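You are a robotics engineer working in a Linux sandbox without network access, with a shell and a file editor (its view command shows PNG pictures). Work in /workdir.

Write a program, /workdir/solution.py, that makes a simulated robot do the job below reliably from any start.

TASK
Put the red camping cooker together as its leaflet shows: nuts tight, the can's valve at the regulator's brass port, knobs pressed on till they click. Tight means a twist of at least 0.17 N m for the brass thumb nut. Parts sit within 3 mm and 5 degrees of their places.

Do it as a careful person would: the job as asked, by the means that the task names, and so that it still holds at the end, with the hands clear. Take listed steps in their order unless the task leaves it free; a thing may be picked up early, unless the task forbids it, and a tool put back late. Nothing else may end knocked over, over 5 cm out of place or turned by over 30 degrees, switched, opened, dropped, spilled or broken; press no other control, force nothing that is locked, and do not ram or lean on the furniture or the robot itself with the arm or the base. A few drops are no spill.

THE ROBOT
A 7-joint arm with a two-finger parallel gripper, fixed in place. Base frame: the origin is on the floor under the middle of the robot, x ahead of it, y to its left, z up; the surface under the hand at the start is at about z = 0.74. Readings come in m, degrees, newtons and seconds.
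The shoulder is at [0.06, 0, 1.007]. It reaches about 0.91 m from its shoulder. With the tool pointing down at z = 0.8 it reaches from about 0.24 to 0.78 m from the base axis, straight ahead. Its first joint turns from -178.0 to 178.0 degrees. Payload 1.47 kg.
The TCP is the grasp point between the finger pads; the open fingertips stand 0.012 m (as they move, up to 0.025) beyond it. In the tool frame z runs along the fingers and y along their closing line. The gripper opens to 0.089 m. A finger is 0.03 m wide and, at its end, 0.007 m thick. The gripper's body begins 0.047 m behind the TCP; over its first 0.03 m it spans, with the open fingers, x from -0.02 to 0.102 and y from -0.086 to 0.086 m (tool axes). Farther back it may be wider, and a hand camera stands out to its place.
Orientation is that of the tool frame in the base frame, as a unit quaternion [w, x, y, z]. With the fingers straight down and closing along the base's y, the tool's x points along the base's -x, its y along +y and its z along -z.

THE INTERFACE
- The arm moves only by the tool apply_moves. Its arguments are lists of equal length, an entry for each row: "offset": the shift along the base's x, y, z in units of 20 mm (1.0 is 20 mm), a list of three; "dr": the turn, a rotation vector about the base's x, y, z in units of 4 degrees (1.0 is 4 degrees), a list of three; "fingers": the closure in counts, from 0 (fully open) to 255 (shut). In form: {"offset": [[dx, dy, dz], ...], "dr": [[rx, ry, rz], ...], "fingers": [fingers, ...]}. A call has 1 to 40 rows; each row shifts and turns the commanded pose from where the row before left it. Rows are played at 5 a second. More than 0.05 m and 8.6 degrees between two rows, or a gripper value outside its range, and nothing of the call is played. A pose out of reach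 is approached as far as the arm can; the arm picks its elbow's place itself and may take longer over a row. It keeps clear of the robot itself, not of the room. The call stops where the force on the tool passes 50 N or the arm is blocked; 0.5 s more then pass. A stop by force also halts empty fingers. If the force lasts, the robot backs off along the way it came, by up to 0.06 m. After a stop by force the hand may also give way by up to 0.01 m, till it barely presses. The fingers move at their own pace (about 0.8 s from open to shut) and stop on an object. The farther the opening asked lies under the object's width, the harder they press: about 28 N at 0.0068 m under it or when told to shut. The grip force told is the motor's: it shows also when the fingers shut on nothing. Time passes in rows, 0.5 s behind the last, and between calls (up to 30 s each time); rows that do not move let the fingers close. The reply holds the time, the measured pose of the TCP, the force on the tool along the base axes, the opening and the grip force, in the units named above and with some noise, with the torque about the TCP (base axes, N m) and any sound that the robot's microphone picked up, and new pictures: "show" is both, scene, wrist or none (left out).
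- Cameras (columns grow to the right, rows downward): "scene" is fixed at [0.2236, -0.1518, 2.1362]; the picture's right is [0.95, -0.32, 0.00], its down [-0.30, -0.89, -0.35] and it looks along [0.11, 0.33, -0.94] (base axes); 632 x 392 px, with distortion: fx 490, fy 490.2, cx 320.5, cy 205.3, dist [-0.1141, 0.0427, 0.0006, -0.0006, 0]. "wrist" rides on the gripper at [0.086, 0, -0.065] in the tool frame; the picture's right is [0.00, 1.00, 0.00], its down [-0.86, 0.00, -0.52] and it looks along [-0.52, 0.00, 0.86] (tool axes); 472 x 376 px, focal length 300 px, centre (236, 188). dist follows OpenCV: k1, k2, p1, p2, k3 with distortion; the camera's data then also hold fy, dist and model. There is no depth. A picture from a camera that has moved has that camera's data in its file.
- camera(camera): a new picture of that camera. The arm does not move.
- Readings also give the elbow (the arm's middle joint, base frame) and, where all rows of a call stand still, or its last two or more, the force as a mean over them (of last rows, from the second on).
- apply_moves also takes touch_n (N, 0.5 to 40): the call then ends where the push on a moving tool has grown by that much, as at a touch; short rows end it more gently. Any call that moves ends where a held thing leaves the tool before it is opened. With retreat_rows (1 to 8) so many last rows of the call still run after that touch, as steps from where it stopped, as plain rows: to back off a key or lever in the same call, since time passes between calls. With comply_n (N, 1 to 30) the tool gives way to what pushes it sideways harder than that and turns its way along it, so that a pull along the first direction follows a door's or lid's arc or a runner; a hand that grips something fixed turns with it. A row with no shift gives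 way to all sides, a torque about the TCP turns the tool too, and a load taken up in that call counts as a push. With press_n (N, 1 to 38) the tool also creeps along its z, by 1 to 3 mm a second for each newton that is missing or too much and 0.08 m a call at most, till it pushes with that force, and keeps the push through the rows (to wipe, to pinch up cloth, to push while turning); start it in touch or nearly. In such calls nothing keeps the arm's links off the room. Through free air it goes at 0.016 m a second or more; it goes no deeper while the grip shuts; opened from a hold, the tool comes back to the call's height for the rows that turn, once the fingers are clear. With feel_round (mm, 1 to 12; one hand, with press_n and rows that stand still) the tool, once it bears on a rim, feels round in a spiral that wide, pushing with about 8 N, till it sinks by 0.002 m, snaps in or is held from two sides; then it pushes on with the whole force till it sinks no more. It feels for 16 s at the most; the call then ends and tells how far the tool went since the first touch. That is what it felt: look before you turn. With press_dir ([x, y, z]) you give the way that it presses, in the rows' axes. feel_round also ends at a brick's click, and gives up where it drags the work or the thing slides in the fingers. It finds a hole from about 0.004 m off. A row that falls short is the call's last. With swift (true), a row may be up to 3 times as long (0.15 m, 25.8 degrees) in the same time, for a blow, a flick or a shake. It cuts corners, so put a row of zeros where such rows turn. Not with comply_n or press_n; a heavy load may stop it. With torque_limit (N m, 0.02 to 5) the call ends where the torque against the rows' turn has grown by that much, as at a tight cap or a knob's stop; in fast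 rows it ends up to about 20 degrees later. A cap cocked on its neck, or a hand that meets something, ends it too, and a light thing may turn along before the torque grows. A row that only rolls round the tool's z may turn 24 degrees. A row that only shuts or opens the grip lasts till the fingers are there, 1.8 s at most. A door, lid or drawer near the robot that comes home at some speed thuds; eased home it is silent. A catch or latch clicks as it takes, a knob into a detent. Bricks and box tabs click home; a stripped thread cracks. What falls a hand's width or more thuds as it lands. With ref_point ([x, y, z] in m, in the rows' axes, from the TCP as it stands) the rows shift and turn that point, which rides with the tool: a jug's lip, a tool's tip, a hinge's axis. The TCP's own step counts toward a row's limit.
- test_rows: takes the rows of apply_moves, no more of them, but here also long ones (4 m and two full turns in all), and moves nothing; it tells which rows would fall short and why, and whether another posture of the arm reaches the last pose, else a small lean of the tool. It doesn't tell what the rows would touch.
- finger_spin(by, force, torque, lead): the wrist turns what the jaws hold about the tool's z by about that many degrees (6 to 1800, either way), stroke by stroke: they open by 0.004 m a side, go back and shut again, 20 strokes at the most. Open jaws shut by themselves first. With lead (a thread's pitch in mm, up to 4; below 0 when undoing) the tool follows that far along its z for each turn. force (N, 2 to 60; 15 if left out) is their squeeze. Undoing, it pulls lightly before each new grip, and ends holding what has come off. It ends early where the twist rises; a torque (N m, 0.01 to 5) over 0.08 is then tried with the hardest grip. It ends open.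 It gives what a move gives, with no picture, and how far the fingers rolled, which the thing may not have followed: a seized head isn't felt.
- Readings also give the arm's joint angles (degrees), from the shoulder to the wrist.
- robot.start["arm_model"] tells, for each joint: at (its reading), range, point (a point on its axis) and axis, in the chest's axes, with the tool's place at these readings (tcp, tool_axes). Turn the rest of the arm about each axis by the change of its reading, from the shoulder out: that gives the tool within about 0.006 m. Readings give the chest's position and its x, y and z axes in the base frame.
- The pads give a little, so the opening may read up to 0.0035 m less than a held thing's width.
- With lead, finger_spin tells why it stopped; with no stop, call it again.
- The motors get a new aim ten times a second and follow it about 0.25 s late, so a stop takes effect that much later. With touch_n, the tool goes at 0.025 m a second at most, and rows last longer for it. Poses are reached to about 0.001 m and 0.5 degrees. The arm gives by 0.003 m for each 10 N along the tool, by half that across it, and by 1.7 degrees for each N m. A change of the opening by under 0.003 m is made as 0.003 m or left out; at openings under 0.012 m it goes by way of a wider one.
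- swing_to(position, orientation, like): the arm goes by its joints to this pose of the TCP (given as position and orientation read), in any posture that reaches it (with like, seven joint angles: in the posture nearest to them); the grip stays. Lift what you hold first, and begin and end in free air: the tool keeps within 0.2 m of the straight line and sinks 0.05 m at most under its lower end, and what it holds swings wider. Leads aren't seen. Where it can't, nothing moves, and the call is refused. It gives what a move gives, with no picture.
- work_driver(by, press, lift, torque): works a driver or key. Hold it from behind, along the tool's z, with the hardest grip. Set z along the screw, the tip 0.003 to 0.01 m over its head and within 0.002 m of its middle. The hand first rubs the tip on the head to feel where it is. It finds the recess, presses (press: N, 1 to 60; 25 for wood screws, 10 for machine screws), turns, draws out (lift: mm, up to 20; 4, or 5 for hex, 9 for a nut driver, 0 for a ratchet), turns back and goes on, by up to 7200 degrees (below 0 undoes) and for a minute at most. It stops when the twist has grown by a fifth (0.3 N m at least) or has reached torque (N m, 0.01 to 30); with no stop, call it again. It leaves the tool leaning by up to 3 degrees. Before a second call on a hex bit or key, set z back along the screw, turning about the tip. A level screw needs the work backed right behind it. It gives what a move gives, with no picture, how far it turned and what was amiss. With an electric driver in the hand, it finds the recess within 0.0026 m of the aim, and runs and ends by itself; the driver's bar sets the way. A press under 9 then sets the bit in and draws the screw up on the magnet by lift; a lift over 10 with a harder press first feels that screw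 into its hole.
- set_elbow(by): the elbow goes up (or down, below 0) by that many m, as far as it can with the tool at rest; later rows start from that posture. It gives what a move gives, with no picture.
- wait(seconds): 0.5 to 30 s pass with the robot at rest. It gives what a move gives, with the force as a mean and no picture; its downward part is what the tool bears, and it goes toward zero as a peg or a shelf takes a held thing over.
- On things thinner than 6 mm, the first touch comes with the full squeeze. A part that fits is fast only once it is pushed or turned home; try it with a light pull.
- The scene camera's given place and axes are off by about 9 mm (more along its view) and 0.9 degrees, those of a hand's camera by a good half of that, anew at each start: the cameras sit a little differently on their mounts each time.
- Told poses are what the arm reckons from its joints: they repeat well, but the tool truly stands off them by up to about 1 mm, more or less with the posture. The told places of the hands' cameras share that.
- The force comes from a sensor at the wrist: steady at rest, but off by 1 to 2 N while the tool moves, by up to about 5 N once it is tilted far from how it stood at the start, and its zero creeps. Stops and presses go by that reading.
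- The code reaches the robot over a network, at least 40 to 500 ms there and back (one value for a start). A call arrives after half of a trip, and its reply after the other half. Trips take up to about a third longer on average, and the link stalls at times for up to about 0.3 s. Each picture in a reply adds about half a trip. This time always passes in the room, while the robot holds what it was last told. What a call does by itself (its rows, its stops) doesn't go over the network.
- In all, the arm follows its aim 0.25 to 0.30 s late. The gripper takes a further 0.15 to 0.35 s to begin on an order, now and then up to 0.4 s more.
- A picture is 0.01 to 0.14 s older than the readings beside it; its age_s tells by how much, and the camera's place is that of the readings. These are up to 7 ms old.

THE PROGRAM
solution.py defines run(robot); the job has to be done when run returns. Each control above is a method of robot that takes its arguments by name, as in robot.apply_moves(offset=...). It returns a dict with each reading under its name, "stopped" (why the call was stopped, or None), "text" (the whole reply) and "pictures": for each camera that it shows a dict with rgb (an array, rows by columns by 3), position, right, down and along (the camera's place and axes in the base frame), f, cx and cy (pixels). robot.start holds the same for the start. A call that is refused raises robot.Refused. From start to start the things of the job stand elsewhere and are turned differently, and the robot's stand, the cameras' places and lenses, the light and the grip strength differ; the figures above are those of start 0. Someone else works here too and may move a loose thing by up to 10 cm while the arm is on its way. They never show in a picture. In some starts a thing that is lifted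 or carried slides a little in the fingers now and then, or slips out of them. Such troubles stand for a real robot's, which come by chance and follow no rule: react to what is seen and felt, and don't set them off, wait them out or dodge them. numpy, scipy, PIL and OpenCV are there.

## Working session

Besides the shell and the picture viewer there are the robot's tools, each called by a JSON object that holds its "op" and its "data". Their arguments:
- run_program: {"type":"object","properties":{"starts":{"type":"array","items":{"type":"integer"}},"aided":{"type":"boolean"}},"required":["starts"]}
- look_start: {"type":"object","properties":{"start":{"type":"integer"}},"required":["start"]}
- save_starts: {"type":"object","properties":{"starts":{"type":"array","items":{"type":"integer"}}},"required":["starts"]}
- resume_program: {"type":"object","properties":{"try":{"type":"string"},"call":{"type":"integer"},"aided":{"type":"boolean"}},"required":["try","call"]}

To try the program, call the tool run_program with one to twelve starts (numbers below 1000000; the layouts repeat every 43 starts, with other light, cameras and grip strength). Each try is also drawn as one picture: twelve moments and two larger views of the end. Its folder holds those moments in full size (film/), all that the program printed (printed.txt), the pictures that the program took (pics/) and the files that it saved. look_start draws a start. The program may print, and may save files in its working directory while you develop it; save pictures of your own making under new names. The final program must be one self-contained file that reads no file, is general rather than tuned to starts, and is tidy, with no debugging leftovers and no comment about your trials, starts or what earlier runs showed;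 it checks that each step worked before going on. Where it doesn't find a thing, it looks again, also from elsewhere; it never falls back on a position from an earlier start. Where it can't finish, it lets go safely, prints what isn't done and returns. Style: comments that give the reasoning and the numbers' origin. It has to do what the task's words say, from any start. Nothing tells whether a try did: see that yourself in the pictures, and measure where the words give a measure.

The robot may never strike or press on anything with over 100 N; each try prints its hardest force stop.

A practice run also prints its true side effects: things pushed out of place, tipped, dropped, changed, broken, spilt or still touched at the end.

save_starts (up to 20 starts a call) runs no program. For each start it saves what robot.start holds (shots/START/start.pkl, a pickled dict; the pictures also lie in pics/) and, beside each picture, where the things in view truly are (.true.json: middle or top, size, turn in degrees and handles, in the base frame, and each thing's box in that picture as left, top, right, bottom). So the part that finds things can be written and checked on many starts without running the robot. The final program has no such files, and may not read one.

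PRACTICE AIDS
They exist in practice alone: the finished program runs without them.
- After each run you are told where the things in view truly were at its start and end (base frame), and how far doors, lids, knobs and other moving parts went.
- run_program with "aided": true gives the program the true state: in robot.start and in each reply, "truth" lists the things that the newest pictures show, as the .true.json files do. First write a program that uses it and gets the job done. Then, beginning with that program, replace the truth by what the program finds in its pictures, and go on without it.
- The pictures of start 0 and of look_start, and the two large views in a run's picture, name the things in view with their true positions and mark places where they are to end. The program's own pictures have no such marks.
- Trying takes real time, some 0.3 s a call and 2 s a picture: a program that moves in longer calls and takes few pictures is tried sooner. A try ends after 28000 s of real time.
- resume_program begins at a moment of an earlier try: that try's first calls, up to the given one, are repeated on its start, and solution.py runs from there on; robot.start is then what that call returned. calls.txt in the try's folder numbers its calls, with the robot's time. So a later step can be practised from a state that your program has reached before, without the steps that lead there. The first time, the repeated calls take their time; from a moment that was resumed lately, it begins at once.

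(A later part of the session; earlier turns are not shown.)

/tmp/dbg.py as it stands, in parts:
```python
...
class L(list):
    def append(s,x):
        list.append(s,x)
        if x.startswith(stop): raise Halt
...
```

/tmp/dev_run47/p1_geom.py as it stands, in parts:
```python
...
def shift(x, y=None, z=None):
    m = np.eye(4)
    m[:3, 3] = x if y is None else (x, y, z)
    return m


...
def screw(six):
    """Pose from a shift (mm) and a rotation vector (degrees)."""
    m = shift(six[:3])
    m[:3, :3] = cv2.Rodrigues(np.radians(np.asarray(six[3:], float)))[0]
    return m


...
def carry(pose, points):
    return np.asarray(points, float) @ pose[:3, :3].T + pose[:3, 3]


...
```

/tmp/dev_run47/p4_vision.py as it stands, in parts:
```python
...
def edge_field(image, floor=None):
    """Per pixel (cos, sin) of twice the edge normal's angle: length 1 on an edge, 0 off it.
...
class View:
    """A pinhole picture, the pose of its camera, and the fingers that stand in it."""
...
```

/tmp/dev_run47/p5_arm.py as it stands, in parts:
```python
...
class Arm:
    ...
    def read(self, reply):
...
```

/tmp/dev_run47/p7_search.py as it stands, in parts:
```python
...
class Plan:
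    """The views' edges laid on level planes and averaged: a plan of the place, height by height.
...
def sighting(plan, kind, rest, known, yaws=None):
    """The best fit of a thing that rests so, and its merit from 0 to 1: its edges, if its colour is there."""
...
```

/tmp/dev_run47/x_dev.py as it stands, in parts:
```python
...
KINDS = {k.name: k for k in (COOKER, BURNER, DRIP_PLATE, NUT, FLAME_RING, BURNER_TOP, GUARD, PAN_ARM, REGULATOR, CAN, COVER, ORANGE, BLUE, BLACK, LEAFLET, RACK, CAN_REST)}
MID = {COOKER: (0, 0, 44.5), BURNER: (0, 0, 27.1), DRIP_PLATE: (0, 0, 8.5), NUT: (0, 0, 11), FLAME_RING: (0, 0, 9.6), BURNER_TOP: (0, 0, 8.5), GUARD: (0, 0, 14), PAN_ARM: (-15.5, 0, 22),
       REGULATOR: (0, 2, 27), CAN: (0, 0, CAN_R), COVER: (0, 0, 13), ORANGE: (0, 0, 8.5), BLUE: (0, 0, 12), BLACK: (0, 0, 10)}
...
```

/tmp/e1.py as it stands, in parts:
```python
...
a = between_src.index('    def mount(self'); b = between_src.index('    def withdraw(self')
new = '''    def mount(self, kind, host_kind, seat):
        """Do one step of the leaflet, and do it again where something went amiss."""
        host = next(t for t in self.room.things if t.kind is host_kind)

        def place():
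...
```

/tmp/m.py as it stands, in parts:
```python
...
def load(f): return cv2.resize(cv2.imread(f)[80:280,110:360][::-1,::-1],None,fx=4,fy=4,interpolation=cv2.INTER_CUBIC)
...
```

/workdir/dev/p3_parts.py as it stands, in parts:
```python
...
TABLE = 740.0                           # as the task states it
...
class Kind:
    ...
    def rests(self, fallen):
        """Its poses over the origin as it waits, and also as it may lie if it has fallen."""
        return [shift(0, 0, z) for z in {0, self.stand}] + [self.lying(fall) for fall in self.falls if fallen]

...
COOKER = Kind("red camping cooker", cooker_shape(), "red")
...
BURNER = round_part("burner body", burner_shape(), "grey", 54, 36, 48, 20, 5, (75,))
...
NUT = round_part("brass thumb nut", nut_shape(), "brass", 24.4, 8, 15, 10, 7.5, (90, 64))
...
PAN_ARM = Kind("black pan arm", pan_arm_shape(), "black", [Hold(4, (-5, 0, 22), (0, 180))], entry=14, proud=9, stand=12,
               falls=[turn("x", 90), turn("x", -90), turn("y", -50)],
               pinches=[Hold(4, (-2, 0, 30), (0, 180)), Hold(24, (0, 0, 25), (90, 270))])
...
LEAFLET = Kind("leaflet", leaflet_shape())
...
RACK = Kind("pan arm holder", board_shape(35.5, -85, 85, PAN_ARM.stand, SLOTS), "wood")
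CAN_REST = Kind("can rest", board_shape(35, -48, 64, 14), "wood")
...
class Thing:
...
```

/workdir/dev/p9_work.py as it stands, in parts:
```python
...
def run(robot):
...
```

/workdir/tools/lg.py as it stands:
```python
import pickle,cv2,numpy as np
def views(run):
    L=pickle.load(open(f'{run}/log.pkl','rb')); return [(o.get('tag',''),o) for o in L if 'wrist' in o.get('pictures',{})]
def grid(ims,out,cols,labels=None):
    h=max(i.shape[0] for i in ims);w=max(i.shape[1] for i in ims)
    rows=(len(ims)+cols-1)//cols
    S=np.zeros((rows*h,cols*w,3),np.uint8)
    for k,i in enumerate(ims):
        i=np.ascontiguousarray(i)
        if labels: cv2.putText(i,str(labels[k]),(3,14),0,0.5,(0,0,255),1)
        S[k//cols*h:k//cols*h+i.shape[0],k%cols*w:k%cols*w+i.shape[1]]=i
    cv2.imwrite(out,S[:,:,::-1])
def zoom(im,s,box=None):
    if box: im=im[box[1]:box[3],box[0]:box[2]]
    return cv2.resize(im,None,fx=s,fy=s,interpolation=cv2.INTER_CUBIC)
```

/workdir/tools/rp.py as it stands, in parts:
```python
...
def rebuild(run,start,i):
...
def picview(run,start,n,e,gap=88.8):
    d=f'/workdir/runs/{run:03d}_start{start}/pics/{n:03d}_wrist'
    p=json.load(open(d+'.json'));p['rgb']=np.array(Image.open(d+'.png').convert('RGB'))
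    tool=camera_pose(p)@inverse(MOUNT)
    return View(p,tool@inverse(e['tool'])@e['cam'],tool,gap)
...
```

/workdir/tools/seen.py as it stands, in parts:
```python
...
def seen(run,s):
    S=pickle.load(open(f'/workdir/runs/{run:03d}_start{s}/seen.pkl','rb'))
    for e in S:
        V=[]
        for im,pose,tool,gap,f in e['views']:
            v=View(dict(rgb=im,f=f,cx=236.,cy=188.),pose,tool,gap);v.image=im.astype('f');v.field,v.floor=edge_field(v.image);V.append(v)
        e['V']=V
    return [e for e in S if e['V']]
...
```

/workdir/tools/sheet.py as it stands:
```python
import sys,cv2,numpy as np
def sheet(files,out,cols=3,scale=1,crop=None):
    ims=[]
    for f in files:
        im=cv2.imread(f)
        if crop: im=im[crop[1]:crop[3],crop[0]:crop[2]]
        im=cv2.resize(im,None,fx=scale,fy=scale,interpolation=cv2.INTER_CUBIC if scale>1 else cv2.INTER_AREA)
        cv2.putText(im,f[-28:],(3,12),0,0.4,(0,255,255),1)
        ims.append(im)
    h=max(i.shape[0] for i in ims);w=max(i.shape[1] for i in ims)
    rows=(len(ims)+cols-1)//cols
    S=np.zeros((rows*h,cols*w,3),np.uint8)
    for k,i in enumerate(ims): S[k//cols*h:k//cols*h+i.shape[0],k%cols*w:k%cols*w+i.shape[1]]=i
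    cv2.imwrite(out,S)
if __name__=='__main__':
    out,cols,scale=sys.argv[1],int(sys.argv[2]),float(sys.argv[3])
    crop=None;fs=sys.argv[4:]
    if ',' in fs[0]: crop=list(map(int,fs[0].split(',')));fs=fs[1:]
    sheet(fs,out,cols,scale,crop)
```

```bash
cd /workdir && python3 - <<'E'
import glob,re,collections,numpy as np
takes=collections.Counter(); drops=collections.Counter(); nocome=collections.Counter(); slides=collections.defaultdict(list); per=[]
for f in sorted(glob.glob('runs/0[2-5]*_start*/notes.txt')):
    r=int(f[5:8])
    if r not in (23,27,35,42,47,50): continue
    n=0; cur=None; ev=[]
    for l in open(f):
        m=re.search(r' held (.*?) d=\[(.*?)\] f=(\S+) gap=\S+ T\[(.*?)\]',l)
        if m:
            d=np.array(m[2].split(),float); T=np.array(m[4].split(),float)
            s=T[2] if 'pan arm' in m[1] else d[2]
            if s<-2 and cur!=m[1]+'x': slides[m[1]].append(round(s)); cur=m[1]+'x'; ev.append(f'{m[1].split()[-1]}{s:.0f}')
        m=re.search(r' way (.*?) \d',l)
        if m: takes[m[1]]+=1; cur=m[1]
        m=re.search(r'DROPPED (.*?) \[',l)
        if m: drops[m[1]]+=1; ev.append(m[1].split()[-1].upper())
        m=re.search(r'TROUBLE the (.*?) did not come up',l)
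        if m: nocome[m[1]]+=1; ev.append(m[1].split()[-1].upper()+'^')
    per.append((f[5:].split('/')[0],ev))
for k in takes: print(k.ljust(22),takes[k],'drops',drops[k],'at lift',nocome[k],'slides',slides[k])
print(len(per),'runs'); 
for p,e in per:
    if e: print(p,*e)
E
```

```text
burner body (0,        12 drops 0 at lift 0 slides []
steel drip plate (75,  2 drops 0 at lift 0 slides []
brass thumb nut (0,    23 drops 0 at lift 0 slides []
brass flame ring (0, -20) 7 drops 0 at lift 0 slides []
black burner top (0,   10 drops 0 at lift 0 slides []
wind guard ring (0,    5 drops 0 at lift 0 slides []
black pan arm (0,      28 drops 0 at lift 0 slides []
black pan arm (180,    12 drops 0 at lift 0 slides []
gas regulator (90,     9 drops 0 at lift 0 slides []
slim butane can (90,   11 drops 0 at lift 0 slides []
red bay cover (90,     6 drops 0 at lift 0 slides []
orange spark button (0, 8 drops 0 at lift 0 slides []
blue lock knob (0,     9 drops 0 at lift 0 slides []
black gas knob (0,     10 drops 0 at lift 0 slides []
steel drip plate (105, 7 drops 0 at lift 0 slides []
wind guard ring (180,  5 drops 0 at lift 0 slides []
steel drip plate (90,  1 drops 0 at lift 0 slides []
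steel drip plate (0,   1 drops 0 at lift 0 slides []
brass flame ring (0,   2 drops 0 at lift 0 slides []
wind guard ring (180, -10) 1 drops 0 at lift 0 slides []
steel drip plate (30,  1 drops 0 at lift 0 slides []
red bay cover (270,    4 drops 0 at lift 0 slides []
orange spark button (0, -10) 1 drops 0 at lift 0 slides []
brass thumb nut (0, -10) 1 drops 0 at lift 0 slides []
brass flame ring (0, -30) 1 drops 0 at lift 0 slides []
wind guard ring (0, -10) 2 drops 0 at lift 0 slides []
orange spark button (0, -30) 2 drops 0 at lift 0 slides []
blue lock knob (0, -10) 1 drops 0 at lift 0 slides []
steel drip plate (150, 1 drops 0 at lift 0 slides []
gas regulator (270,    1 drops 0 at lift 0 slides []
burner body            59 drops 1 at lift 0 slides [-2]
steel drip plate       65 drops 2 at lift 1 slides [-8, -5, -4, -5, -6, -7, -3]
brass thumb nut        131 drops 2 at lift 3 slides []
brass flame ring       60 drops 5 at lift 1 slides [-4]
black burner top       53 drops 0 at lift 1 slides []
wind guard ring        61 drops 2 at lift 1 slides [-7, -4, -4]
black pan arm          210 drops 2 at lift 5 slides [-19, -2, -6, -4, -5, -4, -4, -5, -5, -4, -2, -4, -4, -11, -6, -6, -7]
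gas regulator          58 drops 0 at lift 2 slides [-5, -3, -2, -2]
slim butane can        52 drops 0 at lift 0 slides []
red bay cover          47 drops 0 at lift 0 slides [-5, -6]
orange spark button    53 drops 0 at lift 0 slides []
blue lock knob         48 drops 0 at lift 0 slides []
black gas knob         47 drops 1 at lift 0 slides []
70 runs
023_start10 PLATE
023_start14 RING ring-7
023_start16 plate-8
027_start60 arm-19 regulator-5
027_start66 arm-2
027_start67 arm-6 REGULATOR^
035_start57 plate-5 NUT^
035_start60 plate-4 ring-4 arm-4 arm-5
035_start67 PLATE^ arm-4 arm-4
035_start68 ring-4
035_start77 NUT
035_start79 arm-5 arm-5
035_start83 regulator-3
042_start57 plate-5 TOP^ arm-4 regulator-2
042_start74 ring-4 RING^ ARM^
042_start77 plate-6
042_start86 ARM^
042_start87 body-2
042_start88 NUT^ ARM^ cover-5
047_start74 NUT^ RING
047_start92 PLATE NUT ARM^
047_start97 cover-6 KNOB
047_start98 REGULATOR^
047_start99 plate-7 arm-2 arm-4
050_start100 RING RING ARM^ arm-4 arm-11 ARM
050_start104 RING RING arm-6 arm-6
050_start105 RING^ ARM regulator-2
050_start107 plate-3 RING arm-7
050_start111 BODY
```

```bash
cd /workdir && sed -n 146,159p runs/050_start100/notes.txt | cut -c1-170; tail -12 runs/050_start100/notes.txt | cut -c1-170; awk '$2>1281 && $2<1312' runs/050_start100/calls.txt | grep camera;  awk '$2>122 && $2<160' runs/050_start111/calls.txt | grep camera; ls runs/050_start111/pics | grep png | tr '\n' ' '; cat tools/showlog.py tools/rp.py
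```

```text
  t=953 way black pan arm 10 10 0.42 0.54 False
  [81] t=966 refit black pan arm d=[ 2.3  1.9 -0.   0.   0.   0.8] f=0.86 gap=16.8 T[ 0.5 -0.2  0. ] tilt0/0 yaw1
  [82] t=971 refit black pan arm d=[ 0.1  0.  -0.  -0.  -0.  -0. ] f=0.89 gap=16.8 T[ 0.3 -0.2  0. ] tilt0/0 yaw1
  [83] t=971 refit black pan arm d=[-0.1  0.   0.1  0.  -0.   0. ] f=0.86 gap=16.8 T[ 0.4 -0.2 -0. ] tilt0/0 yaw1
  [84] t=973 held black pan arm d=[ 0.3  0.2  0.  -0.2  0.2  0.1] f=0.00 gap=4.0 T[ 0.  -0.5 -0. ] tilt0/0 yaw-0
  t=976 lift stopped in row 7: the held thing left the tool; the commanded pose is now the measured one
  t=980 TROUBLE the black pan arm did not come up
  t=1000 racked [40.5 46.4 46.4 59.8]
  t=1000 racked [92.6 83.2 79.8 86.4]
  found pan arm holder [574.4 102.5 740. ] m=0.85 
  [85] t=1031 refit black pan arm d=[-0.7 -0.2  0.1  0.1  0.9 -0.1] f=0.64 gap=88.8 T[ 0.4  0.2 -0.3] tilt0/1 yaw1
  [86] t=1054 refit black pan arm d=[-1.5  1.  -0.6  0.2  0.7  0.2] f=0.52 gap=88.8 T[-0.1  0.1 -1.6] tilt0/3 yaw1
  [87] t=1078 refit black pan arm d=[-1.3  1.   0.   0.2  0.7  0.4] f=0.76 gap=88.8 T[-0.  -0.3 -0.2] tilt0/1 yaw1
  [88] t=1101 refit black pan arm d=[-0.5  0.1 -0.1  0.5  0.8  0. ] f=0.61 gap=88.8 T[ 0.7 -0.6 -0.2] tilt0/1 yaw1
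  [127] t=1518 refit black pan arm d=[-1.8 -1.1 -1.9  0.3  1.2 -0.1] f=0.66 gap=88.8 T[ 0.7 -0.5 -0.4] tilt0/1 yaw1
  found black pan arm [356.5  56.  742. ] m=0.47 T[150.   70.9   9. ] tilt51/90 yaw6
  [128] t=1554 refit black pan arm d=[ 0.6 -2.7  0.5 -1.2  2.1  1.1] f=0.17 gap=88.8 T[149.9  73.6   9.3] tilt51/88 yaw5
  t=1617 racked [33.6 58.1 64.3 64.1]
  t=1617 racked [47.  66.6 59.3 36.8]
  found pan arm holder [574.3 101.1 740. ] m=0.62 
  [129] t=1651 refit black pan arm d=[ 2.7  1.9 -0.1  0.3 -1.2 -0.5] f=0.27 gap=88.8 T[ 30.3  25.2 -19.6] tilt0/11 yaw2
  [130] t=1675 refit black pan arm d=[-0.6 -0.9 -0.1  0.4  0.6  0.1] f=0.69 gap=88.8 T[ 0.6 -0.1 -0. ] tilt0/1 yaw1
  [131] t=1698 refit black pan arm d=[-0.4  0.3  0.3  0.2  0.1  1.8] f=0.64 gap=88.8 T[ 1.  -0.6 -0.3] tilt0/0 yaw2
  found black pan arm [918.7 455.6 749.2] m=0.51 T[-352.4  -52.9   89.5] tilt0/50 yaw-44
  t=1714 TROUBLE the black pan arm was not found
t=1722 cpu 196.376193363
557 1281.7 s camera
564 1291.8 s camera
569 1301.5 s camera
574 1311.1 s camera
61 122.7 s camera
68 131.8 s camera
73 139.7 s camera
78 150.1 s camera
000_scene.png 000_wrist.png 005_wrist.png 009_wrist.png 013_wrist.png 016_wrist.png 020_wrist.png 024_wrist.png 027_wrist.png 031_wrist.png 034_wrist.png 038_wrist.png 041_wrist.png 045_wrist.png 048_wrist.png 052_wrist.png 056_wrist.png 063_wrist.png 068_wrist.png 070_wrist.png 075_wrist.png 083_wrist.png 089_wrist.png 095_wrist.png 102_wrist.png 105_wrist.png 109_wrist.png 112_wrist.png 115_wrist.png 119_wrist.png 122_wrist.png 125_wrist.png 129_wrist.png 132_wrist.png 138_wrist.png 141_wrist.png 145_wrist.png 148_wrist.png 151_wrist.png 155_wrist.png 158_wrist.png 161_wrist.png 165_wrist.png 168_wrist.png 171_wrist.png 174_wrist.png 178_wrist.png 181_wrist.png 184_wrist.png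 187_wrist.png "showlog RUN i,j,.. [size] [cols]: overlays of logged fits -> v/a.png"
exec(open('/workdir/tools/dv.py').read());exec(open('/workdir/dev/x_dev.py').read())
def logview(e):
    v=View(dict(rgb=e['rgb'],f=299.5,cx=236.,cy=188.),e['cam'],e['tool'],e['gap']);v.image=e['rgb'].astype('f');v.field=edge_field(v.image)[0];return v
def loadlog(r): return pickle.load(open(glob.glob(f"/workdir/runs/{int(r.split('_')[0]):03d}_start{r.split('_')[1]}")[0]+"/log.pkl","rb"))
if __name__=='__main__':
    KINDS["junk"]=Kind("junk",NUT.shape);L=loadlog(sys.argv[1]);ids=[]
    for t in sys.argv[2].split(','): ids+=list(range(int(t.split('-')[0]),int(t.split('-')[-1])+1))
    size=int(sys.argv[3]) if len(sys.argv)>3 else 300
    ims=[over(logview(L[i]),[(KINDS[L[i]['name']].shape,L[i]['pose'])],size or None,[(KINDS[n].shape,p) for n,p in L[i]['things']] if L[i]['what']!='held' else ()) for i in ids]
    grid(ims,'/workdir/v/a.png',int(sys.argv[4]) if len(sys.argv)>4 else 5,[f"{i} {L[i]['what']} {L[i]['found']:.2f}" for i in ids])
exec(open('/workdir/tools/dv.py').read());exec(open('/workdir/dev/x_dev.py').read())
import re
def rebuild(run,start,i):
    d=f'/workdir/runs/{run:03d}_start{start}'
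    log=pickle.load(open(d+'/log.pkl','rb'));e=log[i]
    txt=open(d+'/notes.txt').read()
    tb=np.array(re.search(r' table \[(.*?)\]',txt)[1].split(),float)
    arm=Arm(FakeRobot(start%43));room=Room(arm);room.set_table(screw(tb))
    room.things=[Thing(KINDS[n],p) for n,p in e['things']]
    th=Thing(KINDS[e['name']],e['pose'])
    if th.kind is COOKER: room.things.insert(0,th)
    else: room.things.append(th)
    arm.tool=e['tool'];arm.gap=e['gap']
    return room,th,e
import json
from PIL import Image
def picview(run,start,n,e,gap=88.8):
    d=f'/workdir/runs/{run:03d}_start{start}/pics/{n:03d}_wrist'
    p=json.load(open(d+'.json'));p['rgb']=np.array(Image.open(d+'.png').convert('RGB'))
    tool=camera_pose(p)@inverse(MOUNT)
    return View(p,tool@inverse(e['tool'])@e['cam'],tool,gap)
def scout(room):
    s=Scout.__new__(Scout);s.room,s.arm,s.cooker,s.held=room,room.arm,[t for t in room.things if t.kind is COOKER][0],None
    return s
def say(*a): print(*a)
```

```bash
cd /workdir && ls runs/050_start100/pics | grep png | awk -F_ '$1>655 && $1<700' | tr '\n' ' '; grep -c . runs/050_start100/calls.txt; python3 - <<'E'
import glob,subprocess
# picture numbers run on with the calls; pick the first views after each drop
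for d,t0 in (('runs/050_start100',1281),('runs/050_start111',122)):
    cams=[l.split() for l in open(d+'/calls.txt') if 'camera' in l]
    k=[i for i,c in enumerate(cams) if float(c[1])>t0][0]
    p=sorted(glob.glob(d+'/pics/*wrist.png'),key=lambda s:int(s.split('/')[-1].split('_')[0]))[1:]
    print(len(cams),len(p),p[k+1:k+4])
    globals().setdefault('F',[]).extend(p[k+1:k+4])
subprocess.run(['python3','tools/sheet.py','v/a.png','3','1.1',*F])
E
```

```text
657_wrist.png 662_wrist.png 667_wrist.png 673_wrist.png 679_wrist.png 682_wrist.png 685_wrist.png 688_wrist.png 691_wrist.png 694_wrist.png 697_wrist.png 808
213 213 ['runs/050_start100/pics/615_wrist.png', 'runs/050_start100/pics/620_wrist.png', 'runs/050_start100/pics/625_wrist.png']
48 48 ['runs/050_start111/pics/083_wrist.png', 'runs/050_start111/pics/089_wrist.png', 'runs/050_start111/pics/095_wrist.png']
```

View /workdir/v/a.png

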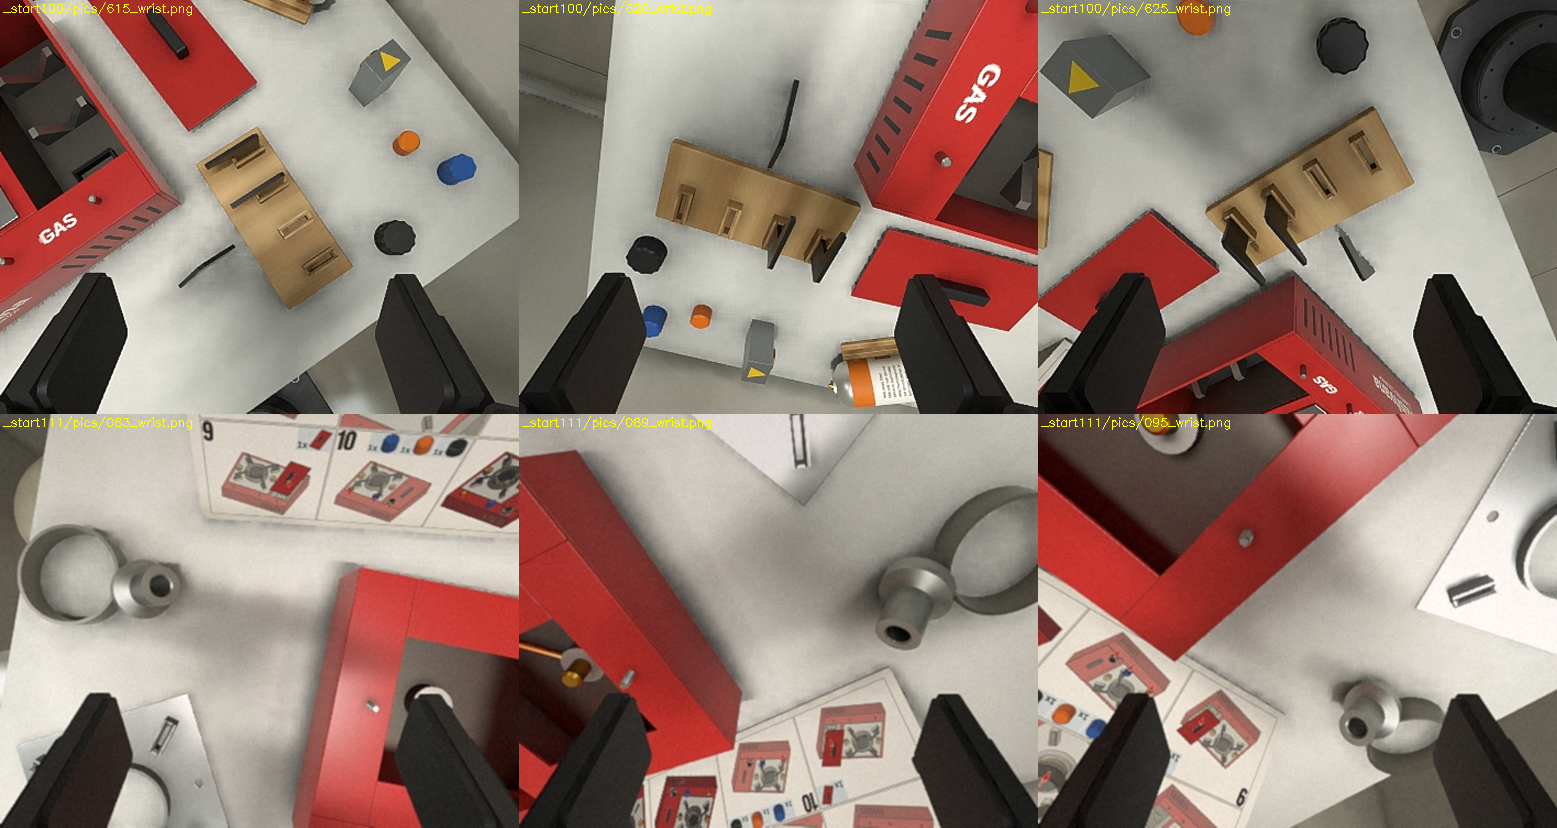

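```bash
cd /workdir && cat dev/x_drop3.py; ls runs/*/seen.pkl; cat tools/dv.py | head -40; ls tools; grep -h "DROPPED" runs/036*/notes.txt runs/037*/notes.txt runs/041*/notes.txt | sed -E 's/.*DROPPED (.*) \[.*T\[(.*)\] tilt([0-9]+).*/\1 \3/' | sort | uniq -c | awk '{$1=$1};1' | tr '\n' ';'
```

```text
_take, _check = Fitter.take, Fitter.check
DUE, RNG = [0], []
def take(self, thing, pick, least):
    _take(self, thing, pick, least)
    arm, rng = self.arm, RNG[0]
    if DUE[0] and thing.pose[2, 2] > 0.9:
        DUE[0] -= 1
        h = rng.choice([-18, -12, -5, 30, 65]); a = rng.uniform(0, 6.28); d = np.array([np.cos(a), np.sin(a), 0]) * rng.uniform(0, 0.15)
        big = thing.kind in (DRIP_PLATE, GUARD, COVER, CAN, PAN_ARM)
        tilt = rng.uniform(-4, 4) if big else rng.uniform(-14, 14)
        goal = raised(arm.tool, h) @ turn("y", tilt)
        if arm.solve([goal], arm.joints[2])[1][0] > 0 and self.room.clearance(arm.solve([goal], arm.joints[2])[0][0], arm.gap, self.room.cloud(thing)) > 4: arm.move(goal, step=8)
        c = round(255 * (1 - arm.opening / OPEN)); o = round(255 * (1 - loose(self.pick.width) / OPEN))
        arm.read(self.robot.apply_moves(offset=[(d * (not big) + (0, 0, 0.1)).tolist()] * 5, dr=[[0, 0, 0]] * 5, fingers=[c] + [o] * 4))
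        note("TESTDROP", thing.kind.name, 45 + h, tilt)
        raise Trouble("TEST DROP")
Fitter.take = take
Fitter.screw_down = lambda self: True
def check(self, thing, place):
    if thing.kind is NUT: thing.mounted = True
    else: _check(self, thing, place)
Fitter.check = check
def vs_truth(kind, pose):
    c = [t for t in TRUTH[0] if t['name'] == kind.name]
    if not c or kind not in MID: return ''
    m = carry(pose, MID[kind]); t = min(c, key=lambda t: np.linalg.norm(1000 * np.array(t['centre']) - m))
    return f"T{1000 * np.array(t['centre']) - m} tilt{t.get('tilt')}/{np.degrees(np.arccos(np.clip(pose[2, 2], -1, 1))):.0f}"
_identify = Scout.identify
SEEN = []
def identify(self, views, kinds, *a, **k):
    if k.get('fallen'):
        SEEN.append(dict(kind=kinds[0].name, t=self.arm.reply['t'], area=a, table=self.room.table, truth=TRUTH[0], things=[(t.kind.name, t.pose.copy(), t.mounted, t.lost) for t in self.room.things],
                         views=[(v.image.clip(0, 255).astype('u1'), v.pose, v.tool, v.gap, v.f) for v in views] if a else []))
        pickle.dump(SEEN, open('seen.pkl', 'wb'))
    return _identify(self, views, kinds, *a, **k)
Scout.identify = identify
Scout.comb = lambda self, _c=Scout.comb: _c(self) if self.arm.reply['t'] < 200 else []
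_ov = Scout.overview
Scout.overview = lambda self: _ov(self) if self.arm.reply['t'] < 200 else []
def run(robot):
    f = Fitter(robot); note("job", f); f.survey(); RNG.append(np.random.default_rng(int(f.cooker.pose[0, 3] * 10))); failed = []
    for i, step in enumerate(STEPS[:6] + STEPS[-3:]):
        DUE[0] = int(step[0] not in (DRIP_PLATE, GUARD, COVER))
        try: f.mount(*step)
        except Trouble as e:
            note("FAILED", step[0].name, e); failed.append(step[0].name.split()[-1])
            for t in f.room.things:
                if t.kind is step[0] and not t.lost and t.pose[2, 2] < 0.9: t.kind = Kind("junk", t.kind.shape); KINDS['junk'] = t.kind
            f.room.things = [t for t in f.room.things if not t.lost or t is f.cooker]
            try: f.free_hand()
            except Trouble: break
    print("failed:", failed); note("end")
runs/036_start47/seen.pkl
runs/036_start48/seen.pkl
runs/036_start49/seen.pkl
runs/036_start51/seen.pkl
runs/036_start52/seen.pkl
runs/036_start53/seen.pkl
runs/037_start48/seen.pkl
runs/037_start49/seen.pkl
runs/037_start52/seen.pkl
runs/037_start55/seen.pkl
runs/037_start56/seen.pkl
runs/037_start59/seen.pkl
runs/039_start49/seen.pkl
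runs/039_start52/seen.pkl
runs/039_start56/seen.pkl
runs/039_start59/seen.pkl
runs/041_start52/seen.pkl
runs/041_start55/seen.pkl
runs/041_start59/seen.pkl
runs/041_start61/seen.pkl
runs/041_start63/seen.pkl
import sys,pickle,time,glob,json;sys.path.insert(0,'/workdir/tools')
from lg import grid,zoom
import os
for _f in sorted(glob.glob('/workdir/dev/p?_*.py')): exec(compile(open(_f).read(),_f,'exec'))
class FakeRobot:
    def __init__(s,n): s.start=pickle.load(open(f'/workdir/shots/{n}/start.pkl','rb'))
def oview(o,mount):
    p=o['pictures']['wrist'];tool=shift(1000*np.array(o['position']));tool[:3,:3]=camera_pose(p)[:3,:3]@MOUNT[:3,:3].T
    v=View(p,tool@mount,tool,1000*o['finger_gap']);v.tag=o.get('tag');return v
def over(v,items,size=None,blockers=()):
    "items: (shape,pose[,colour]); size: crop around first item to this many px"
    box=[0,0,v.image.shape[1],v.image.shape[0]];s=1
    if size:
        uv=v.project(carry(items[0][1],items[0][0].points));c=(uv.min(0)+uv.max(0))/2;h=(uv.max(0)-uv.min(0)).max()/2*1.15+10;s=size/(2*h);box=[c[0]-h,c[1]-h,c[0]+h,c[1]+h]
    M=np.array([[s,0,-box[0]*s],[0,s,-box[1]*s]],float)
    im=cv2.warpAffine(v.image,M,(int((box[2]-box[0])*s),int((box[3]-box[1])*s)),flags=cv2.INTER_CUBIC).clip(0,255).astype('u1')
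    for it in items:
        P,_=v.edges(it[0],it[1],blockers)
        for u in (v.project(carry(it[1],P))-box[:2])*s:
            cv2.circle(im,(int(u[0]*16),int(u[1]*16)),12,it[2] if len(it)>2 else (0,255,255),-1,cv2.LINE_AA,4)
    return im
np.set_printoptions(precision=2,suppress=True,linewidth=160)
cam.py
ck.py
dr2.sh
drops.sh
dv.py
ev.py
lay.py
lg.py
meas.py
pl.sh
reh.py
rp.py
seen.py
sheet.py
showlog.py
sits.py
slide1.py
slips.py
sub.py
sum.sh
sv.py
tab.py
1 t=1047 DROPPED orange spark button [229.6 562.3 769.4];1 t=1118 DROPPED black pan arm [491.9 1.1 802.6];1 t=1210 DROPPED gas regulator [616.9 -72.3 790. ];1 t=1247 DROPPED orange spark button [717.4 11.7 825.2];1 t=1251 DROPPED blue lock knob [624.4 22.9 794.2];1 t=1284 DROPPED orange spark button [622.1 -29.3 861.1];1 t=1305 DROPPED blue lock knob [777.7 13.1 795.3];1 t=1324 DROPPED blue lock knob [760.2 84. 825.4];1 t=1545 DROPPED orange spark button [633.8 -7.3 782.9];1 t=1586 DROPPED slim butane can [721.5 66.6 794.9];1 t=1592 DROPPED blue lock knob [698.5 44.8 859.6];1 t=1609 DROPPED orange spark button [ 292.6 -454.6 777.2];1 t=1664 DROPPED blue lock knob [760.1 47.4 789.9];1 t=1685 DROPPED orange spark button [ 425.5 -349.3 789.5];1 t=1696 DROPPED orange spark button [606.1 -26.9 795.7];1 t=1731 DROPPED orange spark button [866.5 146.6 776.5];1 t=1772 DROPPED orange spark button [717.9 9.8 825.7];1 t=1824 DROPPED blue lock knob [678.4 48.9 783.1];1 t=1854 DROPPED blue lock knob [772.6 16.5 794. ];1 t=1896 DROPPED blue lock knob [775. 13.2 794.9];1 t=1926 DROPPED blue lock knob [643.2 108.3 897. ];1 t=2009 DROPPED orange spark button [445.6 89.9 777.5];1 t=2029 DROPPED blue lock knob [ 441.8 -539.5 782.9];1 t=2080 DROPPED blue lock knob [ 457.7 -269.3 783. ];1 t=2176 DROPPED blue lock knob [777.2 78.7 782.6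];1 t=2189 DROPPED orange spark button [627.7 -18.1 860.1];1 t=2247 DROPPED blue lock knob [750.4 45.8 789.8];1 t=2363 DROPPED blue lock knob [ 532.2 -496.9 794.4];1 t=2441 DROPPED black gas knob [ 427.3 -466.4 859.5];1 t=2576 DROPPED blue lock knob [744.2 82.7 776.6];1 t=2629 DROPPED black gas knob [551.4 -32.3 790.2];1 t=330 DROPPED brass thumb nut [408. 116.4 778. ];1 t=366 DROPPED brass thumb nut [323.2 -69.1 782.6];1 t=424 DROPPED brass thumb nut [367.8 276.2 777.7];1 t=431 DROPPED brass thumb nut [395.5 93.2 825.3];1 t=477 DROPPED brass thumb nut [ 357.6 -179.2 789.8];1 t=556 DROPPED brass thumb nut [288.4 445.8 783.8];1 t=745 DROPPED orange spark button [ 433.9 -348.2 860.3];1 t=800 DROPPED blue lock knob [ 458.4 -273.5 859.7];1 t=846 DROPPED junk [269.3 371.9 801.1];1 t=881 DROPPED brass flame ring [248.1 276.1 776.7];1 t=964 DROPPED orange spark button [731.8 242.2 775.7];1 t=965 DROPPED orange spark button [448.3 86.7 776.7];1 t=972 DROPPED black burner top [327.7 174.5 777.4];10 black burner top 0;3 black burner top 180;4 black gas knob 0;1 black gas knob 180;7 black gas knob 90;13 black pan arm 0;2 black pan arm 12;1 black pan arm 13;4 black pan arm 14;1 black pan arm 15;1 black pan arm 180;5 black pan arm 51;1 black pan arm 66;4 black pan arm 8;16 brass flame ring 0;9 brass thumb nut 0;4 brass thumb nut 180;1 brass thumb nut 65;2 brass thumb nut 67;11 brass thumb nut 90;1 burner body 177;1 burner body 180;15 burner body 76;1 gas regulator 81;8 gas regulator 90;1 orange spark button 90;9 slim butane can 90;
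```

```bash
cd /workdir && cat tools/seen.py; cat > tools/cases.py <<'E'
"offline cases of fallen things: CASES = list of (tag, kind, things, views, area, table, truth entry)"
exec(open('/workdir/tools/rp.py').read())
def mk(v):
    im,pose,tool,gap,f=v
    w=View(dict(rgb=im,f=f,cx=236.,cy=188.),pose,tool,gap);w.image=im.astype('f');w.field,w.floor=edge_field(w.image);return w
KINDS['junk']=Kind('junk',NUT.shape)
def true_of(kind,things,truth,near):
    c=[t for t in truth if t['name']==kind.name]
    c=[t for t in c if not any(o.kind is kind and not o.lost and np.linalg.norm(carry(o.pose,MID[kind])-1000*np.array(t['centre']))<9 for o in things)]
    return min(c,key=lambda t:np.linalg.norm(1000*np.array(t['centre'])-near)) if c else None
def cases():
    out=[]
    for run,start,i,pics,kind in ((50,100,121,(615,620,625),PAN_ARM),(50,111,4,(83,89,95),BURNER)):
        room,th,e=rebuild(run,start,i) if i<0 else (None,None,None)
        log=pickle.load(open(f'/workdir/runs/{run:03d}_start{start}/log.pkl','rb'));e=log[i];prev=log[i-1]
        tb=np.array(re.search(r' table \[(.*?)\]',open(f'/workdir/runs/{run:03d}_start{start}/notes.txt').read())[1].split(),float)
        things=[Thing(KINDS[n],p) for n,p in prev['things']]+[Thing(kind,e['pose'],lost=True)]
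        things[0].mounted=True
        views=[picview(run,start,n,e) for n in pics]
        tr=dict(centre=[0.513,0.153,0.751],tilt=51) if start==100 else dict(centre=[0.364,0.689,0.777],tilt=144)
        out.append((f'{run}_{start}',kind,things,views,(shift(*e['pose'][:2,3],TABLE),(200,200)),screw(tb),tr))
    for f in sorted(glob.glob('/workdir/runs/*/seen.pkl')):
        for j,s in enumerate(pickle.load(open(f,'rb'))):
            kind=KINDS[s['kind']]
            if not s['views'] or kind is RACK or not kind.falls: continue
            things=[Thing(KINDS[n],p,m,l) for n,p,m,l in s['things']]
            tr=true_of(kind,things,s['truth'],s['area'][0][:3,3])
            if tr is None or np.abs(1000*np.array(tr['centre'][:2])-s['area'][0][:2,3]).max()>185 or tr['centre'][2]<0.7: continue
            out.append((f.split('/')[-2].replace('_start','_')[1:]+f'#{j}',kind,things,s['views'],s['area'],s['table'],tr))
    return out
def vw(c): return [v if isinstance(v,View) else mk(v) for v in c[3]]
E
cat > /tmp/t1.py <<'E'
exec(open('/workdir/tools/cases.py').read())
C=cases(); print(len(C))
part=int(sys.argv[1])
for c in C[part::2]:
    tag,kind,things,_,area,table,tr=c; views=vw(c)
    plan=Plan(views,area[0],*area[1],[t for t in things if t.kind in (COOKER,LEAFLET)])
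    known=[t for t in things if not (t.lost or t.kind is CAN_REST)]
    fits=[sighting(plan,kind,rest,known) for rest in kind.rests(True)]
    err=[np.linalg.norm(carry(p,MID[kind])-1000*np.array(tr['centre'])) for p,m in fits]
    b=int(np.argmax([m for _,m in fits]))
    if err[b]>4 or fits[b][1]<0.4: print(tag,kind.name,'tilt',tr.get('tilt'),'z',tr['centre'][2],'BAD' if err[b]>15 else '',[(round(e),round(m,2)) for e,(_,m) in zip(err,fits)],flush=True)
E
(python3 /tmp/t1.py 0 > /tmp/o0 2>&1 & python3 /tmp/t1.py 1 > /tmp/o1 2>&1; wait); cat /tmp/o0 /tmp/o1
```

```text
exec(open('/workdir/tools/lay.py').read())
from PIL import Image
def seen(run,s):
    S=pickle.load(open(f'/workdir/runs/{run:03d}_start{s}/seen.pkl','rb'))
    for e in S:
        V=[]
        for im,pose,tool,gap,f in e['views']:
            v=View(dict(rgb=im,f=f,cx=236.,cy=188.),pose,tool,gap);v.image=im.astype('f');v.field,v.floor=edge_field(v.image);V.append(v)
        e['V']=V
    return [e for e in S if e['V']]
def crop(v,p,half=45,out=180):
    u=v.project(p);h=half*v.f/np.linalg.norm(v.pose[:3,3]-p)
    M=np.array([[2*h/out,0,u[0]-h],[0,2*h/out,u[1]-h]]);im=cv2.warpAffine(v.image,M,(out,out),flags=cv2.INTER_CUBIC|cv2.WARP_INVERSE_MAP)
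    return (im*215/np.percentile(v.image,90)).clip(0,255).astype('u1')
255
50_100 black pan arm tilt 51 z 0.751 BAD [(147, 0.08), (146, 0.05), (164, 0.39), (193, 0.43), (163, 0.1)]
36_48#7 black pan arm tilt 14 z 0.775 BAD [(103, 0.25), (174, 0.14), (194, 0.36), (180, 0.25), (184, 0.2)]
36_48#9 black pan arm tilt 14 z 0.775 BAD [(136, 0.2), (185, 0.17), (133, 0.31), (141, 0.32), (143, 0.14)]
36_48#11 black pan arm tilt 51 z 0.763 BAD [(201, 0.21), (182, 0.15), (185, 0.33), (181, 0.38), (150, 0.07)]
36_49#7 black pan arm tilt 8 z 0.773 BAD [(216, 0.21), (132, 0.2), (126, 0.27), (151, 0.31), (161, 0.03)]
36_49#9 black pan arm tilt 0 z 0.774 BAD [(52, 0.23), (53, 0.19), (73, 0.17), (65, 0.13), (135, 0.05)]
36_52#4 brass flame ring tilt 0 z 0.779 BAD [(196, 0.05), (153, 0.27), (156, 0.0)]
36_52#6 black burner top tilt 0 z 0.76 BAD [(165, 0.03), (242, 0.17), (164, 0.03)]
36_52#8 black pan arm tilt 0 z 0.774 BAD [(156, 0.33), (157, 0.31), (159, 0.27), (214, 0.24), (165, 0.04)]
36_52#10 black pan arm tilt 64 z 0.856 BAD [(222, 0.12), (240, 0.32), (159, 0.21), (245, 0.29), (281, 0.11)]
36_52#12 black pan arm tilt 180 z 0.762 BAD [(210, 0.17), (207, 0.2), (212, 0.31), (219, 0.3), (218, 0.2)]
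37_48#19 black pan arm tilt 0 z 0.774 BAD [(139, 0.21), (185, 0.16), (133, 0.3), (142, 0.33), (191, 0.08)]
37_48#23 black pan arm tilt 66 z 0.767 BAD [(202, 0.18), (14, 0.33), (193, 0.19), (217, 0.33), (182, 0.09)]
37_49#10 brass flame ring tilt 0 z 0.779 BAD [(201, 0.03), (185, 0.08), (200, 0.1)]
37_49#12 black burner top tilt 93 z 0.8 BAD [(202, 0.0), (192, 0.14), (203, 0.08)]
37_49#15 black pan arm tilt 51 z 0.763 BAD [(121, 0.28), (118, 0.19), (207, 0.32), (215, 0.49), (110, 0.25)]
37_49#19 black pan arm tilt 51 z 0.763 BAD [(50, 0.2), (55, 0.2), (132, 0.31), (124, 0.06), (139, 0.17)]
37_52#6 black pan arm tilt 15 z 0.775 BAD [(146, 0.31), (145, 0.33), (162, 0.12), (209, 0.19), (214, 0.1)]
37_52#10 black pan arm tilt 12 z 0.775 BAD [(46, 0.19), (51, 0.12), (201, 0.34), (200, 0.33), (209, 0.04)]
37_55#11 black pan arm tilt 0 z 0.774 BAD [(191, 0.11), (187, 0.13), (199, 0.24), (179, 0.37), (95, 0.03)]
37_55#15 black pan arm tilt 8 z 0.773 BAD [(35, 0.14), (22, 0.16), (64, 0.16), (138, 0.0), (166, 0.17)]
37_56#11 black pan arm tilt 0 z 0.774 BAD [(185, 0.29), (123, 0.07), (126, 0.3), (105, 0.11), (156, 0.08)]
37_56#15 black pan arm tilt 0 z 0.774 BAD [(48, 0.1), (54, 0.17), (91, 0.19), (88, 0.17), (168, 0.05)]
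37_59#13 black pan arm tilt 51 z 0.763 BAD [(187, 0.29), (186, 0.32), (139, 0.16), (154, 0.35), (160, 0.13)]
37_59#16 black pan arm tilt 0 z 0.774 BAD [(50, 0.19), (25, 0.21), (72, 0.08), (60, 0.18), (56, 0.11)]
39_52#4 brass thumb nut tilt 180 z 0.751  [(9, 0.16), (15, 0.14), (166, 0.06), (14, 0.14)]
39_52#6 black burner top tilt 180 z 0.748  [(7, 0.47), (25, 0.13), (5, 0.34)]
41_61#7 brass thumb nut tilt 90 z 0.752  [(8, 0.31), (3, 0.32), (242, 0.1), (3, 0.23)]
41_61#9 brass flame ring tilt 0 z 0.779 BAD [(203, 0.12), (190, 0.03), (207, 0.13)]
41_61#11 black burner top tilt 0 z 0.798 BAD [(221, 0.33), (200, 0.45), (220, 0.43)]
255
50_111 burner body tilt 144 z 0.777  [(14, 0.16), (131, 0.14), (11, 0.25)]
36_48#0 burner body tilt 76 z 0.761 BAD [(24, 0.1), (195, 0.13), (268, 0.1)]
36_48#4 brass flame ring tilt 0 z 0.779 BAD [(204, 0.14), (164, 0.06), (208, 0.16)]
36_48#6 black burner top tilt 93 z 0.8 BAD [(237, 0.04), (244, 0.03), (246, 0.05)]
36_48#8 black pan arm tilt 23 z 0.841 BAD [(249, 0.06), (246, 0.34), (198, 0.21), (193, 0.2), (252, 0.05)]
36_48#10 black pan arm tilt 23 z 0.841 BAD [(222, 0.14), (206, 0.15), (244, 0.16), (241, 0.18), (218, 0.15)]
36_49#4 brass flame ring tilt 0 z 0.779 BAD [(207, 0.05), (188, 0.07), (203, 0.12)]
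36_49#6 black burner top tilt 0 z 0.798 BAD [(181, 0.0), (216, 0.14), (197, 0.08)]
36_49#8 black pan arm tilt 51 z 0.763 BAD [(214, 0.26), (213, 0.2), (162, 0.1), (171, 0.34), (176, 0.15)]
36_52#7 black pan arm tilt 12 z 0.775 BAD [(109, 0.14), (129, 0.33), (206, 0.14), (184, 0.15), (126, 0.13)]
36_52#9 black pan arm tilt 13 z 0.781 BAD [(73, 0.17), (78, 0.14), (205, 0.31), (203, 0.35), (214, 0.08)]
36_52#11 black pan arm tilt 23 z 0.841 BAD [(204, 0.16), (227, 0.07), (218, 0.78), (245, 0.49), (216, 0.23)]
37_48#7 brass flame ring tilt 0 z 0.779 BAD [(209, 0.02), (207, 0.06), (209, 0.02)]
37_48#17 black pan arm tilt 14 z 0.775 BAD [(102, 0.27), (163, 0.21), (96, 0.21), (191, 0.28), (185, 0.15)]
37_48#21 black pan arm tilt 51 z 0.763 BAD [(202, 0.16), (178, 0.19), (183, 0.33), (185, 0.3), (173, 0.16)]
37_48#25 black pan arm tilt 51 z 0.841 BAD [(244, 0.25), (209, 0.0), (239, 0.13), (241, 0.22), (252, 0.04)]
37_49#13 black pan arm tilt 111 z 0.772 BAD [(232, 0.21), (223, 0.21), (42, 0.31), (196, 0.3), (161, 0.04)]
37_49#17 black pan arm tilt 0 z 0.762 BAD [(150, 0.06), (165, 0.06), (195, 0.37), (201, 0.28), (211, 0.09)]
37_52#8 black pan arm tilt 0 z 0.774 BAD [(154, 0.28), (153, 0.33), (155, 0.28), (215, 0.26), (213, 0.1)]
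37_52#12 black pan arm tilt 8 z 0.773 BAD [(49, 0.18), (50, 0.14), (68, 0.25), (233, 0.34), (202, 0.13)]
37_55#9 black pan arm tilt 51 z 0.763 BAD [(185, 0.2), (179, 0.23), (125, 0.28), (147, 0.23), (192, 0.03)]
37_55#13 black pan arm tilt 14 z 0.775 BAD [(198, 0.16), (21, 0.22), (186, 0.26), (127, 0.0), (151, 0.19)]
37_56#13 black pan arm tilt 51 z 0.763 BAD [(148, 0.21), (135, 0.23), (164, 0.38), (165, 0.41), (156, 0.08)]
37_56#17 black pan arm tilt 0 z 0.774 BAD [(31, 0.16), (53, 0.17), (83, 0.12), (80, 0.16), (54, 0.02)]
37_59#11 black pan arm tilt 8 z 0.773 BAD [(187, 0.26), (183, 0.26), (166, 0.34), (119, 0.31), (153, 0.07)]
```

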